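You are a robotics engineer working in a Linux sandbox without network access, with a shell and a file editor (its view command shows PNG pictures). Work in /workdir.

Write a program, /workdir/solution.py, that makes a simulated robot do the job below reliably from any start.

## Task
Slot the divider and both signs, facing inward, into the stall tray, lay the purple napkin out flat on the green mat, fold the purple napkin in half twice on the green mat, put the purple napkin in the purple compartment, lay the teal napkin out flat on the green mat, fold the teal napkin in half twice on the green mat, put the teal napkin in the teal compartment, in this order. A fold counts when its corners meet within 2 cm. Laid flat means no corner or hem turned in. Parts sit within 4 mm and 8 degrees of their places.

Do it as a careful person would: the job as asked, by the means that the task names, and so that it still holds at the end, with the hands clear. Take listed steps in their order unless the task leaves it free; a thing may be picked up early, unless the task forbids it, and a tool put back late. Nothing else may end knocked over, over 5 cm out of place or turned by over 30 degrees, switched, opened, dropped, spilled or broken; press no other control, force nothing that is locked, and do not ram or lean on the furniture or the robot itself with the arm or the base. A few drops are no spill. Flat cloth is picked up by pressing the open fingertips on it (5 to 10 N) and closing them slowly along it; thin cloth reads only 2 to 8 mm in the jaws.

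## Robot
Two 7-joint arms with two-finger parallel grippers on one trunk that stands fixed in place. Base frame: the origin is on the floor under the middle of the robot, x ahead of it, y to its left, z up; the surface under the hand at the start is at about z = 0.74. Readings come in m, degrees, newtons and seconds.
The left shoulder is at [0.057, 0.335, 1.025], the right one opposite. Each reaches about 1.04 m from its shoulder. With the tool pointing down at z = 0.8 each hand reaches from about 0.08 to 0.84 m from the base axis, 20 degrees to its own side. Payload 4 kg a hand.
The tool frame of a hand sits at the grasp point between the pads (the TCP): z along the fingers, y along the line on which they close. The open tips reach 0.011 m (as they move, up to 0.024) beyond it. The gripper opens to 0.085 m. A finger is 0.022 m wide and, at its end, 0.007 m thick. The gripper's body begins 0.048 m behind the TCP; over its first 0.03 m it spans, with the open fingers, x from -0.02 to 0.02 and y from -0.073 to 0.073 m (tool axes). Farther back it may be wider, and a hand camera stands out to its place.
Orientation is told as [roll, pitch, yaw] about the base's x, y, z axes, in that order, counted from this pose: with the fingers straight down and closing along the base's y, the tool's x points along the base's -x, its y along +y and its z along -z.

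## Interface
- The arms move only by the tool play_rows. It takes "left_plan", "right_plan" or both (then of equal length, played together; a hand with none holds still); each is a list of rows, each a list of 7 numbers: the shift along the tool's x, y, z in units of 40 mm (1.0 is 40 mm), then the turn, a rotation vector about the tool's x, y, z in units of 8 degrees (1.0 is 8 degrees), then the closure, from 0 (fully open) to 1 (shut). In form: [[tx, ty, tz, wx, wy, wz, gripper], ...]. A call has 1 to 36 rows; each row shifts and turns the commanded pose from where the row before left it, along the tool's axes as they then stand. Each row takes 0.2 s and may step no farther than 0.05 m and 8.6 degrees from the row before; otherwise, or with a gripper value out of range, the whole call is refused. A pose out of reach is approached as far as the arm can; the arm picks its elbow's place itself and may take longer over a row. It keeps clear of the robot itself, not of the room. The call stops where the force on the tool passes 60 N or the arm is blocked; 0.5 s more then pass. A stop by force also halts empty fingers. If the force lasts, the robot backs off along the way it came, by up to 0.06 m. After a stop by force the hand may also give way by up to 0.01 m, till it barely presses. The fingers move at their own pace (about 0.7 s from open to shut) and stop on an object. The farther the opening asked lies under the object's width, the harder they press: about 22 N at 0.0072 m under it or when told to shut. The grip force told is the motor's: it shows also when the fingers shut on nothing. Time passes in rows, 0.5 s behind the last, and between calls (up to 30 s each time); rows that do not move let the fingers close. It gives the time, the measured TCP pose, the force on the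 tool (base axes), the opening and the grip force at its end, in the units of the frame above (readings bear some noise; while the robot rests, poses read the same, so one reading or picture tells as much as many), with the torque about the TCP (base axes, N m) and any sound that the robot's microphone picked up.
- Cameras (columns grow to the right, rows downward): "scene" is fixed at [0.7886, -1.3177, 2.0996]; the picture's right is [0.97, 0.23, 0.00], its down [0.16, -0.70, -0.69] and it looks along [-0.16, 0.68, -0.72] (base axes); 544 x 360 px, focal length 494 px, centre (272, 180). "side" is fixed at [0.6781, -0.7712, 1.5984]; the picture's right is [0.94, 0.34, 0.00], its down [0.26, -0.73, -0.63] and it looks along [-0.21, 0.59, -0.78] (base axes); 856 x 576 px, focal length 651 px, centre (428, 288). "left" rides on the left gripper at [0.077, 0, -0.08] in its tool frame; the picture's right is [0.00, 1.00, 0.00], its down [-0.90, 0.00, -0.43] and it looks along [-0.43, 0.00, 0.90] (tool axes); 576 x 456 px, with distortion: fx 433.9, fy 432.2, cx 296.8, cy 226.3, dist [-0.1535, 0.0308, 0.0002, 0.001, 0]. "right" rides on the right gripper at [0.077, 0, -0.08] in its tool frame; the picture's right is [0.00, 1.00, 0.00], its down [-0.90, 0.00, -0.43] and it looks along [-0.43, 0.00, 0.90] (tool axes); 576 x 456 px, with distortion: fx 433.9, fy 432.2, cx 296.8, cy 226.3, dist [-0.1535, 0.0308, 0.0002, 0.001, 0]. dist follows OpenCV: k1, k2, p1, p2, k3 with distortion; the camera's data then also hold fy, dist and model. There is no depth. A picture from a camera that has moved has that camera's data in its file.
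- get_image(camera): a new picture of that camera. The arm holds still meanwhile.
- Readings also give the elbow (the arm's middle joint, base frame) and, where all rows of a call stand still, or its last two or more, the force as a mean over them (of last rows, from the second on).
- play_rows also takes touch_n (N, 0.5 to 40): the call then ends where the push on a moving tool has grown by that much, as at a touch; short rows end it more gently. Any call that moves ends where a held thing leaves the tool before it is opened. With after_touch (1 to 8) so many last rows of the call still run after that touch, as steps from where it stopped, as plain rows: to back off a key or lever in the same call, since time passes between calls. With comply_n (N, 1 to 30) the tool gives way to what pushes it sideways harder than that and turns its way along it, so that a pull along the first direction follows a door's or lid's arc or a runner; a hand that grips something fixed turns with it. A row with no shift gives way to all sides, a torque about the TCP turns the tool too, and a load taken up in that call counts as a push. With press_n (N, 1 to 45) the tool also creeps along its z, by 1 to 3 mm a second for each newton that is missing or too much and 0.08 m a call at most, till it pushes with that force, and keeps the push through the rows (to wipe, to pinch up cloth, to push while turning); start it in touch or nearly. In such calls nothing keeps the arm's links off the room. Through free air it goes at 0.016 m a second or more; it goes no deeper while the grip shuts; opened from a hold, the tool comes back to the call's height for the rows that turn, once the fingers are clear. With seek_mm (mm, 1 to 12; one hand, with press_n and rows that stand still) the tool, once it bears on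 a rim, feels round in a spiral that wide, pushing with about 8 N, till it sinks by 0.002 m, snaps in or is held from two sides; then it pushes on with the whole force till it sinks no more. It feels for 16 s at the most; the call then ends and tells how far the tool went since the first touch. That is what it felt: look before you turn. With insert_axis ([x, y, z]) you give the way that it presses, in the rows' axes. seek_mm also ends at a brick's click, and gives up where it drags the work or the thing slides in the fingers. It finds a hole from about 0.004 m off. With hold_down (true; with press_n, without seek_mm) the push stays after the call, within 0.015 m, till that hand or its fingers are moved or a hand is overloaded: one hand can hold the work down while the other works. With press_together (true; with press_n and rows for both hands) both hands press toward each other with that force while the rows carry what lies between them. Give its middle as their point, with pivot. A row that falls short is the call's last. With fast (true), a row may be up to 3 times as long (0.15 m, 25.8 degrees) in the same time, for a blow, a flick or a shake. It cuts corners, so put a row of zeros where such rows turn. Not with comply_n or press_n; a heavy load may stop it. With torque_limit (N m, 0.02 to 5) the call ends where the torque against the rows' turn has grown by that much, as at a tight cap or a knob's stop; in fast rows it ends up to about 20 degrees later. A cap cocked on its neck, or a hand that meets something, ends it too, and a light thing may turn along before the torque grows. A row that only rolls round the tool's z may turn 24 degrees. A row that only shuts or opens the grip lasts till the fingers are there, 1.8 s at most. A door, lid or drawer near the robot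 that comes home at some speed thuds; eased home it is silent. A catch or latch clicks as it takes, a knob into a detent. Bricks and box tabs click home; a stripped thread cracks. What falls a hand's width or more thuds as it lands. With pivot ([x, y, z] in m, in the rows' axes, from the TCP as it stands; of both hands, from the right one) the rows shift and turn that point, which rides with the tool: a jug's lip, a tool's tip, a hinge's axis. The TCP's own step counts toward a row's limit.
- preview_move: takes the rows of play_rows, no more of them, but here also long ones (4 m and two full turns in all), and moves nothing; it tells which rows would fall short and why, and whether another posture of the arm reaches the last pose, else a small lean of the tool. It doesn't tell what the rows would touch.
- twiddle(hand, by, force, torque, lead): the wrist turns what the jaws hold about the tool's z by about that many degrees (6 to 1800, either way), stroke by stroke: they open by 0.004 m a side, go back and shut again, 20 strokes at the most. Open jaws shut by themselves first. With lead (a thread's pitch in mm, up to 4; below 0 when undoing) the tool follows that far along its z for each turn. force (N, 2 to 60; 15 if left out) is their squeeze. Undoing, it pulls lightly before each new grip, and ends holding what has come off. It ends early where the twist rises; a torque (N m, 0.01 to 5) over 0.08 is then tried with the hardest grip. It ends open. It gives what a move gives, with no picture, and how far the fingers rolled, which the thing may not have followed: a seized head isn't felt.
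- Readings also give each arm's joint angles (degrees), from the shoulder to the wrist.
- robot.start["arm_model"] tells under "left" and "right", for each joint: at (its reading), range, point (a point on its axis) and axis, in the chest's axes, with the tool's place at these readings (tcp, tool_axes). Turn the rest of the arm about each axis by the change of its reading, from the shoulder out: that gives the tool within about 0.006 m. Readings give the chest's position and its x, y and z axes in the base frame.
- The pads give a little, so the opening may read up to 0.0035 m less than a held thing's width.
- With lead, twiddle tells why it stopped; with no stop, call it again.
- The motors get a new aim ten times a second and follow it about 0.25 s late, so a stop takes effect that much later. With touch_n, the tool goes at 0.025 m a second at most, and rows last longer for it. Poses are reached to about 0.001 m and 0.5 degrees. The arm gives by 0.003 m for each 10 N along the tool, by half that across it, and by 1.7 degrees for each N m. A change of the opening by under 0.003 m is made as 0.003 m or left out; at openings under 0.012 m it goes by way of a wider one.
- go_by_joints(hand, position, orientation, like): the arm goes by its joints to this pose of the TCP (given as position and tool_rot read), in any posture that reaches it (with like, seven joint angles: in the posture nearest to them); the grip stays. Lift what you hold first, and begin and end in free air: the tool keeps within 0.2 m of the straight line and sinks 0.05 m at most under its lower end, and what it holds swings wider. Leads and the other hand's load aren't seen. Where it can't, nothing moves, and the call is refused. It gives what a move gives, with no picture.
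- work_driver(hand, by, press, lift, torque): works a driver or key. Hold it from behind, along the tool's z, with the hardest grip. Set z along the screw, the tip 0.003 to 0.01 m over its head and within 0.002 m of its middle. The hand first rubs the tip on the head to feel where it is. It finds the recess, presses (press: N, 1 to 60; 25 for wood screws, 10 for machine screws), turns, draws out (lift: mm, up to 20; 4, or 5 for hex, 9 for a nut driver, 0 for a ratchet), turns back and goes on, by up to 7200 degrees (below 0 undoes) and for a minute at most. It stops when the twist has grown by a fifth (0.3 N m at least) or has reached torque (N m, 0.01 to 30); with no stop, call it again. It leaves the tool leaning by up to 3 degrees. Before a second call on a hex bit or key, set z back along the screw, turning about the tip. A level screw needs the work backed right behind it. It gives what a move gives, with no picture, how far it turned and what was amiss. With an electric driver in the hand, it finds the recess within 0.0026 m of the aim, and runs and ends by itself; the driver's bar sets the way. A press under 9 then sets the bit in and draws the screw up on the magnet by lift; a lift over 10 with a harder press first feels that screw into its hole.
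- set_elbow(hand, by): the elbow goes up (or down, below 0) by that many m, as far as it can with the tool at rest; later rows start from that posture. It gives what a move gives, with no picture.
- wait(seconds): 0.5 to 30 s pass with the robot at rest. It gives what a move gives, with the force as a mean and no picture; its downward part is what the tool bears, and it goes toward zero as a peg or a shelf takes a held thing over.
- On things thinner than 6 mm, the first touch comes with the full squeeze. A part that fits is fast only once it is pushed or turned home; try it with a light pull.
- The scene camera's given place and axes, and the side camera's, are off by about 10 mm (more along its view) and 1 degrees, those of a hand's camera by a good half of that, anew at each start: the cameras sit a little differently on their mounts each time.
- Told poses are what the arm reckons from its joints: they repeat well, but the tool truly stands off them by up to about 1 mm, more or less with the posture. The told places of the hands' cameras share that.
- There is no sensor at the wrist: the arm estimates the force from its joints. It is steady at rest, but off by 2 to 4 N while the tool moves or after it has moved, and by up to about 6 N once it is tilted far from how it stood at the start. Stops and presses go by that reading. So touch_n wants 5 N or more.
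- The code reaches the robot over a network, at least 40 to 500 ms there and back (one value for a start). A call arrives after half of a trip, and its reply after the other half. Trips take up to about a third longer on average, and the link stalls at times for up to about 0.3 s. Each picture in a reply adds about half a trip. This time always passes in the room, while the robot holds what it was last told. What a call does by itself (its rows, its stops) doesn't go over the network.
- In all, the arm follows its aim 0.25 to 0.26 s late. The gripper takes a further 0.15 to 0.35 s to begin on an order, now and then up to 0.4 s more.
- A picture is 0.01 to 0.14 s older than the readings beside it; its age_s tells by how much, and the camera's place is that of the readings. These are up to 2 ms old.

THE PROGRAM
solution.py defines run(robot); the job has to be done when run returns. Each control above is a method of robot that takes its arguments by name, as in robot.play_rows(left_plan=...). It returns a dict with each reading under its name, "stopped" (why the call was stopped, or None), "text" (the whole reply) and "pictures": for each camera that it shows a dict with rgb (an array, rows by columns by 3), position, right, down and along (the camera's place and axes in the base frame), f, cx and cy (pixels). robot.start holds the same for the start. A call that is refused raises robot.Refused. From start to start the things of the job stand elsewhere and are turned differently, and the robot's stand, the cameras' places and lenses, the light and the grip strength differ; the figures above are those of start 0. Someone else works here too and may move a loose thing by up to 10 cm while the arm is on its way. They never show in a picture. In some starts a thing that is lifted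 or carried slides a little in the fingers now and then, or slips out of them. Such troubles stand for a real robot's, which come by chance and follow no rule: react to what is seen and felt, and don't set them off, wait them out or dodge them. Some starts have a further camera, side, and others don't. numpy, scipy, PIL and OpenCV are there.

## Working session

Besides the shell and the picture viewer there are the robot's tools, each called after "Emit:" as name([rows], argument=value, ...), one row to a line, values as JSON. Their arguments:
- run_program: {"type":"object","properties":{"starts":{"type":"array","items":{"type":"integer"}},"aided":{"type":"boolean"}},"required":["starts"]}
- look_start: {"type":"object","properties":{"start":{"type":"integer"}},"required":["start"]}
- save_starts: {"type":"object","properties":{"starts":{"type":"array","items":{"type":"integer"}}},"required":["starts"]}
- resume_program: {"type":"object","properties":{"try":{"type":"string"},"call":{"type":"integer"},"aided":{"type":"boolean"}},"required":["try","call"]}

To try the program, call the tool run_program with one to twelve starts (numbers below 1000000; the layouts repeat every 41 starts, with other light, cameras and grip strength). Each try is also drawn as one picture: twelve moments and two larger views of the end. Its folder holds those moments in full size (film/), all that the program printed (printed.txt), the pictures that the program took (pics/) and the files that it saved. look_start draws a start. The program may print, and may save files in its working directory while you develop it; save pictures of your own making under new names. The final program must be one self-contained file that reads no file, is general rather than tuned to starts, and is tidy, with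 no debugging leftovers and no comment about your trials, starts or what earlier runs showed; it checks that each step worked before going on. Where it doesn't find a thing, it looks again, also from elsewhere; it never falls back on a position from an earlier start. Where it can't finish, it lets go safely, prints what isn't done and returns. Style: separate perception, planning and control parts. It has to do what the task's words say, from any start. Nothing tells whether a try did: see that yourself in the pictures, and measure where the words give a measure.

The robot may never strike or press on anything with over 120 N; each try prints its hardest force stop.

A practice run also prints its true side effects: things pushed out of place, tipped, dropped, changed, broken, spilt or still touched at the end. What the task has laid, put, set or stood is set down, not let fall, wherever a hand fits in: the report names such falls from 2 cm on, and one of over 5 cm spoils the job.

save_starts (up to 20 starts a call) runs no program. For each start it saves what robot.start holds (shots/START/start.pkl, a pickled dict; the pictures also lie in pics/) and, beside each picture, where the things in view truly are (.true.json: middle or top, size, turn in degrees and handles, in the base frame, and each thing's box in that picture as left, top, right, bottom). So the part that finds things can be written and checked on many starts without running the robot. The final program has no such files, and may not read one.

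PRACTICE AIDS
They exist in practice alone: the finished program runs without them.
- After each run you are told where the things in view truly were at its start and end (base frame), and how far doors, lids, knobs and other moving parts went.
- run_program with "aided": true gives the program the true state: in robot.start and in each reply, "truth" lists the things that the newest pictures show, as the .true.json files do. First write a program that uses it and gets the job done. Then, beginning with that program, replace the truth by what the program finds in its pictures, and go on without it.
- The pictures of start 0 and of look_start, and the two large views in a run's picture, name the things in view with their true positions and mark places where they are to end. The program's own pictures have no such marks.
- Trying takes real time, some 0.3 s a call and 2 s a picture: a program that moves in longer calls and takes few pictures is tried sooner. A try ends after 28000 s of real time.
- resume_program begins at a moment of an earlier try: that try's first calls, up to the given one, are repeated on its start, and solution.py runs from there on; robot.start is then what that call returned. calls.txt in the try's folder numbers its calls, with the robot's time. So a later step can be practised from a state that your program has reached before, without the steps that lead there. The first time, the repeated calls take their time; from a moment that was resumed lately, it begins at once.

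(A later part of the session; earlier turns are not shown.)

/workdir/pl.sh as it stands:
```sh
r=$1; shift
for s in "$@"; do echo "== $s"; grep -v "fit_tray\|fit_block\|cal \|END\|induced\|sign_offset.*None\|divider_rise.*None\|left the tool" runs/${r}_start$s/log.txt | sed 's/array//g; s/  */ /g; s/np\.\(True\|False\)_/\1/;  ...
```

```bash
cd /workdir && bash pl.sh 038 28 35 38 36
```

```text
== 28
[ 93] DROP divider 0.89
[111] FOUND 061 0.64 [ 494.4 -267.1 770.6] n [-0.12 0.19 -0.97] [[ 495. -264. 769.] yaw -83.0 tilt 88 [0.745 0.792]]
[111] catches 66 [r 44 68 279 21]
[126] close right True w 43.7 of 44.0 lean [ 6.9 -11.2 0. ] tips z 15.0
[150] on mat 076 [454.9 -68.6 89.2] False [454. -68. 742.] yaw 179.0 tilt 90 [0.74 0.744]
[159] close left True w 44.0 of 44.0  tips z -1.6
[188] over right 0.0 [-1. -7. -0.] tilt 175
[190] lower to 772 short -0.1 [-0.9 1.1 0.5]
[192] lower to 763 short 2.8 [-2.1 1.6 4.6]
[195] lower to 740 short 19.8 [-1.6 0.4 3.6]
[201] over right 0.0 [-2. -7. -5.] tilt 168
[204] lower to 772 short -0.0 [0.2 -1.9 -1.3]
[206] lower to 763 short 4.2 [-0.5 -1.3 0.7]
[213] over right 0.0 [ -1. -7. -10.] tilt 170
[215] lower to 772 short 0.4 [0.5 0.6 1.0]
[218] lower to 763 short 7.9 [-0.4 0.9 0.9]
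[224] over right 0.0 [ -2. -7. -11.] tilt 170
[227] lower to 772 short -0.0 [-1.9 -1.1 0.6]
[229] lower to 763 short 7.7 [0.2 -1.5 1.2]
[232] TROUBLE the divider does not go into its slot
[277] DROP first sign 0.91
[294] FOUND 164 0.84 [ 631.3 -298.  748.8] n [-0.04 -0.01 -1.0] [[ 634. -293. 746.] yaw -89.0 tilt 90 [0.745 0.747]]
[294] catches 6 [r 72 85 180 3]
[310] close right True w 72.0 of 72.0  tips z -3.1
[333] on mat 179 [451.1 -68.7 179.2] False [451. -68. 741.] yaw -91.0 tilt 90 [0.74 0.742]
[343] close left True w 72.0 of 72.0  tips z -7.4
[376] over right 0.0 [-1. -2. -1.] tilt 1
[380] lower to 756 short 6.4 [-1.3 0.9 -1.0]
[385] sign_offset 203_ri [1.3 0.9]
[385] SEAT first sign [ 0. -1. 0.] -90.0 0
[419] DROP second sign 0.82
[437] FOUND 234 0.81 [ 645.4 -180.2 754. ] n [0.07 0.26 -0.96] [[ 648. -175. 753.] yaw -62.0 tilt 102 [0.738 0.768]]
[437] catches 4 [r 60 84 116 9]
[458] REACH 239 [stay let_go] .5 -46.1] right_elbow: [0.3749 -0.263 1.2951] right hand out of reach approached as far as the arm can: row 1 row 1: the arm cant take 
[460] TROUBLE the right hand does not get to where it is sent
== 35
[ 68] find_block 032_sc None BAD
[109] DROP divider 0.50
[112] divider_rise 058_ri [-19.7 -20.3]
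[113] divider_rise 060_ri [-19.3 -20. ]
[128] FOUND 066 0.68 [ 566.2 -176.6 741.8] n [-0.05 -0.01 -1.0] [[ 569. -177. 742.] yaw -83.0 tilt 90 [0.74 0.744]]
[128] catches 12 [r 44 68 277 -1]
[144] close right True w 44.0 of 44.0 lean [2.6 0.5 0. ] tips z -1.5
[170] on mat 081 [ 400.4 -114.1 90.4] False [ 400. -114. 742.] yaw -180.0 tilt 90 [0.74 0.744]
[181] close left True w 44.0 of 44.0  tips z -1.2
[212] over right 0.0 [-2. -2. -4.] tilt 177
[214] lower to 772 short 0.9 [2.7 0.8 -1.1]
[217] lower to 763 short 1.4 [4.6 -0.9 3.4]
[219] lower to 740 short 21.7 [1.8 0.1 -0.4]
[228] over right 0.0 [-2. -3. -2.] tilt 167
[230] lower to 772 short -0.7 [0.2 0.4 -2.5]
[233] lower to 763 short 2.0 [1.6 -5.0 5.5]
[235] lower to 740 short 21.2 [2.6 2.3 0.1]
[242] over right 0.0 [-1.1 -2.8 -7. ] tilt 168
[245] lower to 772 short -0.1 [0.8 -2.9 1.5]
[247] lower to 763 short 4.2 [1.4 1.8 0.2]
[254] over right 0.0 [-1.1 -1.8 -8. ] tilt 170
[257] lower to 772 short 0.2 [0.9 -0.2 -0.2]
[260] lower to 763 short 4.2 [0.6 -0.4 8.2]
[263] TROUBLE the divider does not go into its slot
[310] DROP first sign 0.59
[328] FOUND 171 0.80 [ 585.4 -219.6 753.5] n [0.19 0.21 -0.96] [[ 587. -220. 753.] yaw -86.0 tilt 102 [0.738 0.768]]
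[328] catches 6 [r 60 84 272 3]
[350] close right False w 18.8 of 59.7 lean [-5.6 -6.2 0. ] tips z 50.3
[350] PRINT  fingers have missed the fallen first sign.
[369] FOUND 188 0.83 [ 609.5 -217.2 742. ] n [0.01 -0.0 -1.0] [[ 611. -217. 741.] yaw -85.0 tilt 90 [0.74 0.742]]
[369] catches 6 [r 60 84 275 -2]
[390] close right False w 54.0 of 60.0 lean [-0.7 0. 0. ] tips z 54.4
[390] PRINT  fingers have missed the fallen first sign.
[409] FOUND 206 0.82 [ 627.  -214.  743.4] n [0.03 0.04 -1.0] [[ 629. -215. 741.] yaw -82.0 tilt 90 [0.74 0.742]]
[409] catches 0 []
[409] TROUBLE there is no room for the fingers at the fallen first sign
[448] DROP second sign 0.95
[467] FOUND 238 0.00 None [[ 629. -215. 741.] yaw -82.0 tilt 90 [0.74 0.742]]
[491] over right 0 [-1.2 -1.4 -2. ] tilt 0
[494] lower to 756 short 17.9 [-0.4 1.9 -1.2]
[514] sign_offset 260_ri [0.9 0.6]
[514] SEAT second sign [-0.2 0.3 0. ] -88.0 0
== 38
[120] DROP divider 0.61
[123] divider_rise 055_ri [-18.3 -18.5]
[126] divider_rise 057_ri [-18.1 -18.3]
[141] FOUND 063 0.85 [ 552.8 -198.7 761.8] n [-0.02 -0.18 -0.98] [[ 551. -199. 761.] yaw -81.0 tilt 88 [0.74 0.782]]
[141] catches 66 [r 44 68 278 11]
[158] close right True w 43.5 of 43.9  tips z 4.6
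[185] on mat 078 [ 399.5 -113.5 90.1] False [ 399. -114. 742.] yaw -180.0 tilt 90 [0.74 0.744]
[197] close left True w 44.0 of 44.0  tips z -2.1
[230] over right 0.0 [ 1. 2. -0.] tilt 177
[233] lower to 772 short 0.7 [-0.6 -0.2 0.2]
[236] lower to 763 short 0.2 [0.2 -4.0 2.8]
[240] lower to 740 short 4.5 [0.2 0.4 3.3]
[246] divider_rise 106_ri [-1.1 -1. ]
[246] SEAT divider [-0. -1. 0.] -90.0 180
[287] DROP first sign 0.44
[308] FOUND 137 0.82 [ 592.2 -222.8 742.7] n [0.0 -0.01 -1.0] [[ 590. -223. 741.] yaw -61.0 tilt 90 [0.74 0.742]]
[308] catches 0 []
[308] TROUBLE there is no room for the fingers at the fallen first sign
[352] DROP second sign 0.79
[373] FOUND 168 0.08 [ 624.  -229.4 765.6] n [-0.87 -0.08 -0.49] [[ 607. -229. 752.] yaw -90.0 tilt 90 [0.742 0.763] [ 590. -223. 741.] yaw -61.0 tilt 90 [0.74 0.742
[373] catches 66 [r 2 26 276 36]
[395] close right False w 14.0 of 2.0 lean [-29.4 -2.8 0. ] tips z 87.5
[395] PRINT  fingers have missed the fallen second sign.
[416] FOUND 185 0.08 [ 623.6 -229.4 765.4] n [-0.87 -0.08 -0.49] [[ 607. -229. 752.] yaw -90.0 tilt 90 [0.742 0.763] [ 590. -223. 741.] yaw -61.0 tilt 90 [0.74 0.742
[416] catches 66 [r 2 26 275 36]
[436] close right False w 14.0 of 2.0 lean [-28.9 -2.8 0. ] tips z 88.1
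[436] PRINT  fingers have missed the fallen second sign.
[457] FOUND 202 0.08 [ 623.7 -229.2 765.4] n [-0.87 -0.08 -0.49] [[ 607. -229. 752.] yaw -90.0 tilt 90 [0.742 0.763] [ 590. -223. 741.] yaw -61.0 tilt 90 [0.74 0.742
[457] catches 66 [r 2 26 275 36]
[477] close right False w 14.0 of 2.0 lean [-28.9 -2.7 0. ] tips z 89.4
[477] PRINT  fingers have missed the fallen second sign.
[498] FOUND 219 0.08 [ 623.4 -229.3 765.5] n [-0.87 -0.07 -0.49] [[ 607. -229. 752.] yaw -90.0 tilt 90 [0.742 0.763] [ 590. -223. 741.] yaw -61.0 tilt 90 [0.74 0.742
[498] catches 66 [r 2 26 275 36]
[519] close right False w 14.0 of 2.0 lean [-29.2 -2.4 0. ] tips z 88.1
[519] PRINT  fingers have missed the fallen second sign.
[540] FOUND 236 0.08 [ 623.5 -230.2 765.2] n [-0.87 -0.07 -0.49] [[ 607. -229. 752.] yaw -90.0 tilt 90 [0.742 0.763] [ 590. -223. 741.] yaw -61.0 tilt 90 [0.74 0.742
[540] catches 66 [r 2 26 275 36]
[559] close right False w 14.0 of 2.0 lean [-14.6 -1.2 0. ] tips z 93.0
[559] PRINT  fingers have missed the fallen second sign.
[564] TROUBLE the second sign does not come to sit in its slot
== 36
[ 99] DROP divider 0.39
[101] divider_rise 057_ri [-18. -18.4]
[103] divider_rise 059_ri [-17.8 -18.2]
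[116] FOUND 065 0.72 [ 561.6 -179.2 741.1] n [-0.08 0.01 -1.0] [[ 563. -179. 742.] yaw -93.0 tilt 90 [0.74 0.744]]
[116] catches 24 [r 44 68 267 -3]
[132] close right True w 44.1 of 43.9  tips z -1.7
[156] on mat 081 [ 398.3 -115.3 89.8] False [ 399. -115. 742.] yaw 180.0 tilt 90 [0.74 0.744]
[166] close left True w 44.1 of 44.0  tips z -2.1
[194] over right 0.0 [-1. 1. 1.] tilt 177
[197] lower to 772 short -0.6 [0.6 -1.1 0.9]
[199] lower to 763 short 0.9 [2.3 -4.4 2.9]
[202] lower to 740 short 4.6 [0.0 2.3 10.6]
[207] divider_rise 109_ri [-2.3 -1.8]
[207] SEAT divider [-0. -1. 0.] -90.0 180
[239] DROP first sign 0.55
[256] FOUND 140 0.02 None [[ 622. -222. 776.] yaw -90.0 tilt 42 [0.73 0.822]]
[327] TROUBLE the first sign cannot be gripped
[358] DROP second sign 0.92
[376] FOUND 223 0.84 [ 593.8 -225.3 752.9] n [0.05 0.01 -1.0] [[ 605. -235. 744.] yaw -139.0 tilt 90 [0.742 0.745] [ 590. -222. 741.] yaw -62.0 tilt 90 [0.74 0.742]]
[376] catches 4 [r 60 84 120 16]
[398] close right False w 14.1 of 60.0 lean [-3.1 -0.8 0. ] tips z 64.6
[398] PRINT  fingers have missed the fallen second sign.
[418] FOUND 240 0.84 [ 593.2 -225.3 753.2] n [0.05 0.01 -1.0] [[ 605. -235. 744.] yaw -137.0 tilt 90 [0.742 0.745] [ 590. -222. 741.] yaw -60.0 tilt 90 [0.74 0.742]]
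[418] catches 4 [r 60 84 123 16]
[438] close right False w 14.1 of 60.0 lean [-1.3 -0.2 0. ] tips z 67.9
[438] PRINT  fingers have missed the fallen second sign.
[458] FOUND 257 0.84 [ 593.3 -225.4 753.4] n [0.04 0.0 -1.0] [[ 604. -235. 744.] yaw -137.0 tilt 90 [0.742 0.745] [ 590. -222. 741.] yaw -60.0 tilt 90 [0.74 0.742]]
[458] catches 6 [r 60 84 122 16]
[479] close right False w 14.1 of 60.0 lean [-2.6 -0.1 0. ] tips z 65.6
[479] PRINT  fingers have missed the fallen second sign.
[498] FOUND 274 0.85 [ 592.2 -226.5 753.4] n [0.05 0.01 -1.0] [[ 604. -236. 744.] yaw -136.0 tilt 90 [0.742 0.745] [ 589. -223. 741.] yaw -59.0 tilt 90 [0.74 0.742]]
[498] catches 4 [r 60 84 122 16]
[519] close right False w 14.1 of 60.0 lean [-3.1 -0.5 0. ] tips z 68.3
[519] PRINT  fingers have missed the fallen second sign.
[538] FOUND 291 0.84 [ 594.1 -226.2 754.1] n [0.06 0.0 -1.0] [[ 605. -236. 744.] yaw -137.0 tilt 90 [0.742 0.745] [ 591. -223. 741.] yaw -60.0 tilt 90 [0.74 0.742]]
[538] catches 6 [r 60 84 121 16]
[560] close right False w 14.1 of 60.0 lean [-3.7 -0. 0. ] tips z 64.9
[560] PRINT  fingers have missed the fallen second sign.
[567] TROUBLE the second sign does not come to sit in its slot
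```

```bash
cd /workdir; bash pl.sh 038 34 40 32 | cut -c1-150; grep -n "^23[6-9]\|^240" runs/038_start28/calls.txt | cut -c1-400
```

```text
== 34
[ 65] find_block 028_sc None BAD
[ 65] find_block 029_si [-605. 991. 0.] BAD
[ 71] find_block 031_ri None BAD
[ 74] find_block 033_ri None BAD
[119] DROP divider 0.25
[122] divider_rise 060_ri [-20.1 -20.2]
[124] divider_rise 062_ri [-19.7 -19.9]
[139] FOUND 068 0.02 None []
[165] over right 0 [-0. -3. 13.] tilt 5
[167] lower to 772 short -0.4 [1.5 -2.4 -0.5]
[170] lower to 763 short -0.4 [1.6 -1.7 -1.1]
[173] lower to 740 short 5.0 [1.2 -1.6 0.9]
[179] divider_rise 093_ri [19.4 6.2]
[181] divider_rise 095_ri [19.1 5.9]
[196] FOUND 101 0.02 None [[ 426. -373. 781.] yaw -90.0 tilt 10 [0.745 0.818]]
[277] TROUBLE the divider cannot be gripped
[314] DROP first sign 0.90
[334] FOUND 184 0.71 [ 673.4 -353.8 743. ] n [-0.07 -0.01 -1.0] [[ 672. -356. 741.] yaw -90.0 tilt 90 [0.74 0.742]]
[334] catches 6 [r 72 85 180 -2]
[351] close right True w 71.9 of 72.0  tips z -8.2
[375] on mat 200 [ 397.5 -113.7 0.2] True [ 398. -114. 741.] yaw -90.0 tilt 90 [0.74 0.742]
[391] close left True w 71.9 of 72.0  tips z -7.0
[427] over right 0.0 [-1. 3. -0.] tilt 0
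[430] lower to 756 short 12.8 [-0.5 -2.2 -0.6]
[436] sign_offset 226_ri [ 1.2 -0. ]
[436] SEAT first sign [0. 1. 0.] -90.0 0
[474] DROP second sign 0.43
[494] FOUND 257 0.74 [580.8 -88.  755.4] n [0.34 0.02 -0.94] [[581. -89. 753.] yaw -101.0 tilt 110 [0.739 0.767]]
[494] catches 10 [r 72 85 168 5]
[510] close right True w 71.9 of 72.0 lean [-19.7 -1.2 0. ] tips z -1.7
[533] on mat 272 [ 396.9 -113.  178.5] False [ 397. -114. 741.] yaw -92.0 tilt 90 [0.74 0.742]
[536] still_there 274_le NO
[539] on mat 276 [ 448.8 -173.  178.3] False [ 449. -173. 741.] yaw -92.0 tilt 90 [0.74 0.742]
[554] TROUBLE the left hand does not get to where it is sent
== 40
[ 59] find_block 028_sc None BAD
[ 59] find_block 029_si None BAD
[ 63] find_block 031_ri None BAD
[ 66] find_block 033_ri None BAD
[104] DROP divider 0.80
[122] FOUND 068 0.70 [ 452.4 -308.3 770.8] n [-0.09 0.23 -0.97] [[ 451. -308. 769.] yaw -87.0 tilt 88 [0.745 0.794]]
[122] catches 66 [r 44 68 275 19]
[136] close right True w 44.0 of 43.9  tips z 13.2
[159] on mat 083 [ 402.4 -114.8 89. ] False [ 403. -116. 742.] yaw 179.0 tilt 90 [0.74 0.744]
[169] close left True w 44.0 of 44.0  tips z -2.4
[197] over right 0.0 [-1. 1. -0.] tilt 176
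[199] lower to 772 short 0.1 [0.8 -0.3 0.7]
[201] lower to 763 short 0.6 [0.1 -4.2 1.6]
[204] lower to 740 short 4.7 [-0.1 2.2 2.5]
[209] divider_rise 111_ri [-1.8 -1. ]
[209] SEAT divider [-0. -1. 0.] -90.0 180
[241] DROP first sign 0.77
[258] FOUND 142 0.54 [ 586.1 -294.7 773.1] n [0.29 0.6 -0.75] [[ 586. -294. 773.] yaw -72.0 tilt 113 [0.741 0.806]]
[258] catches 4 [r 69 85 191 19]
[273] close right True w 73.9 of 68.8 lean [ -9.2 -18.8 0. ] tips z 10.9
[295] on mat 157 [ 387.1 -112.3 180.3] False [ 388. -113. 741.] yaw -90.0 tilt 90 [0.74 0.742]
[304] close left True w 72.0 of 72.0  tips z -8.5
[310] PRINT  first sign has slipped out of the fingers.
[333] FOUND 176 0.62 [386.9 -92.4 742.8] n [-0.02 -0.0 -1.0] [[387. -92. 741.] yaw -87.0 tilt 90 [0.74 0.742]]
[346] on mat 181 [386.1 -90.8 183.2] False [387. -92. 741.] yaw -87.0 tilt 90 [0.74 0.742]
[355] close left True w 72.0 of 72.0  tips z -8.5
[362] PRINT  first sign has slipped out of the fingers.
[384] FOUND 200 0.80 [ 389.9 -119.3 742.7] n [-0.02 0.01 -1.0] [[ 390. -119. 741.] yaw -81.0 tilt 90 [0.74 0.742]]
[398] on mat 205 [ 389.3 -117.5 188.8] False [ 390. -119. 741.] yaw -81.0 tilt 90 [0.74 0.742]
[408] close left True w 72.0 of 72.0  tips z -8.6
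[421] PRINT  first sign has slipped out of the fingers.
[426] stop 216 stopped in row 13 left hand: the arm was blocked; the commanded pose
[446] FOUND 227 0.81 [ 405.4 -197.  742.2] n [-0.03 -0.0 -1.0] [[ 405. -197. 741.] yaw -35.0 tilt 90 [0.74 0.742]]
[446] catches 12 [r 60 84 145 -2]
[462] close right True w 60.0 of 60.0 lean [0.9 0. 0. ] tips z -4.7
[483] on mat 242 [ 397.9 -113.7 88.9] True [ 399. -115. 741.] yaw -1.0 tilt 90 [0.74 0.742]
[495] close left True w 72.0 of 72.0  tips z -8.6
[526] over right 0.0 [-1. -3. -0.] tilt 0
[529] lower to 756 short 5.2 [0.0 0.9 0.9]
[534] sign_offset 266_ri [-0.1 -0.6]
[534] SEAT first sign [-1. -1. 0.] -90.0 0
[566] DROP second sign 0.96
[582] FOUND 297 0.70 [ 672.3 -284.7 743.9] n [-0.02 -0.0 -1.0] [[ 672. -285. 741.] yaw -90.0 tilt 90 [0.74 0.742]]
[582] catches 6 [r 72 85 180 -2]
[599] close right True w 72.0 of 72.0  tips z -7.4
[605] PRINT  second sign has slipped out of the fingers.
[623] FOUND 316 0.79 [ 456.8 -152.7 742.9] n [-0.03 0.01 -1.0] [[ 457. -153. 741.] yaw -89.0 tilt 90 [0.74 0.742]]
[623] catches 12 [r 72 85 181 -2]
[638] close right True w 72.0 of 72.0 lean [ 0.9 -0.4 0. ] tips z -7.7
[659] on mat 331 [ 397.1 -114.4 1.1] True [ 397. -116. 741.] yaw -89.0 tilt 90 [0.74 0.742]
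[673] close left True w 72.0 of 72.0  tips z -8.5
[706] over right 0.0 [ 0. -0. -1.] tilt 1
[708] lower to 756 short 4.1 [-1.6 0.3 5.8]
[714] sign_offset 357_ri [ 0.7 -0.6]
[714] SEAT second sign [ 0. -0. 0.] -90.0 0
== 32
[ 98] DROP divider 0.37
[101] divider_rise 053_ri [-19.4 -19.7]
[103] divider_rise 055_ri [-19.8 -20.1]
[116] FOUND 061 0.05 [ 619.7 -117.1 785.6] n [-0.96 -0.01 -0.26] [[ 623. -137. 782.] yaw -90.0 tilt 11 [0.76 0.804]]
[116] catches 66 [r 4 28 271 49]
[136] close right True w 5.9 of 4.0 lean [-0. -0. 0.] tips z 48.2
[161] on mat 076 [ 379.4 -116.3 90.2] True [ 380. -116. 742.] yaw -180.0 tilt 90 [0.74 0.744]
[171] close left True w 44.0 of 44.0  tips z -2.1
[201] over right 0.0 [-0. -0. 1.] tilt 4
[203] lower to 772 short -1.0 [-1.0 0.5 0.7]
[206] lower to 763 short 0.9 [-0.1 -3.4 2.6]
[209] lower to 740 short 4.5 [-0.7 -0.2 1.4]
[214] divider_rise 104_ri [-0.1 0.2]
[214] SEAT divider [-0. 0. 0.] -90.0 0
[296] TROUBLE the first sign cannot be gripped
[330] DROP second sign 0.68
[348] FOUND 193 0.68 [ 653.4 -187.8 762.2] n [0.04 0.01 -1.0] [[ 653. -187. 761.] yaw -90.0 tilt 90 [0.76 0.762] [ 414. -135. 741.] yaw -99.0 tilt 90 
[348] catches 12 [r 72 85 180 17]
[362] close right True w 71.9 of 72.0 lean [-1.2 -0.3 0. ] tips z 10.7
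[368] PRINT  second sign has slipped out of the fingers.
[388] FOUND 211 0.68 [ 500.9 -143.7 741.5] n [0.01 0.0 -1.0] [[ 501. -143. 741.] yaw -88.0 tilt 90 [0.74 0.742] [ 414. -135. 741.] yaw -99.0 tilt 90 [
[388] catches 12 [r 60 84 272 -3]
[403] close right True w 60.1 of 60.0 lean [-0.3 -0.1 0. ] tips z -5.0
[427] on mat 226 [ 396.4 -113.9 269.5] True [ 399. -115. 744.] yaw 180.0 tilt 90 [0.742 0.745]
[438] close left True w 71.9 of 72.0  tips z -6.7
[444] PRINT  second sign has slipped out of the fingers.
[468] FOUND 245 0.12 [ 427.8 -115.4 743.4] n [0.03 0.01 -1.0] [[ 428. -115. 744.] yaw 179.0 tilt 90 [0.742 0.745] [ 409. -136. 741.] yaw -99.0 tilt 90
[481] on mat 250 [ 427.3 -113.9 268.9] True [ 428. -115. 744.] yaw 179.0 tilt 90 [0.742 0.745]
[493] close left True w 71.9 of 72.0  tips z -6.8
[520] over right 0.0 [ 0. -1. 4.] tilt 1
[524] lower to 756 short 0.9 [-2.6 -0.8 2.3]
[529] sign_offset 274_ri [ 0.2 -0. ]
[529] SEAT second sign [ 0. -1. 0.] -90.0 0
236:236 446.3 s play_rows
237:237 449.7 s play_rows
238:238 455.8 s play_rows
239:239 458.4 s play_rows
240:240 459.2 s play_rows
```

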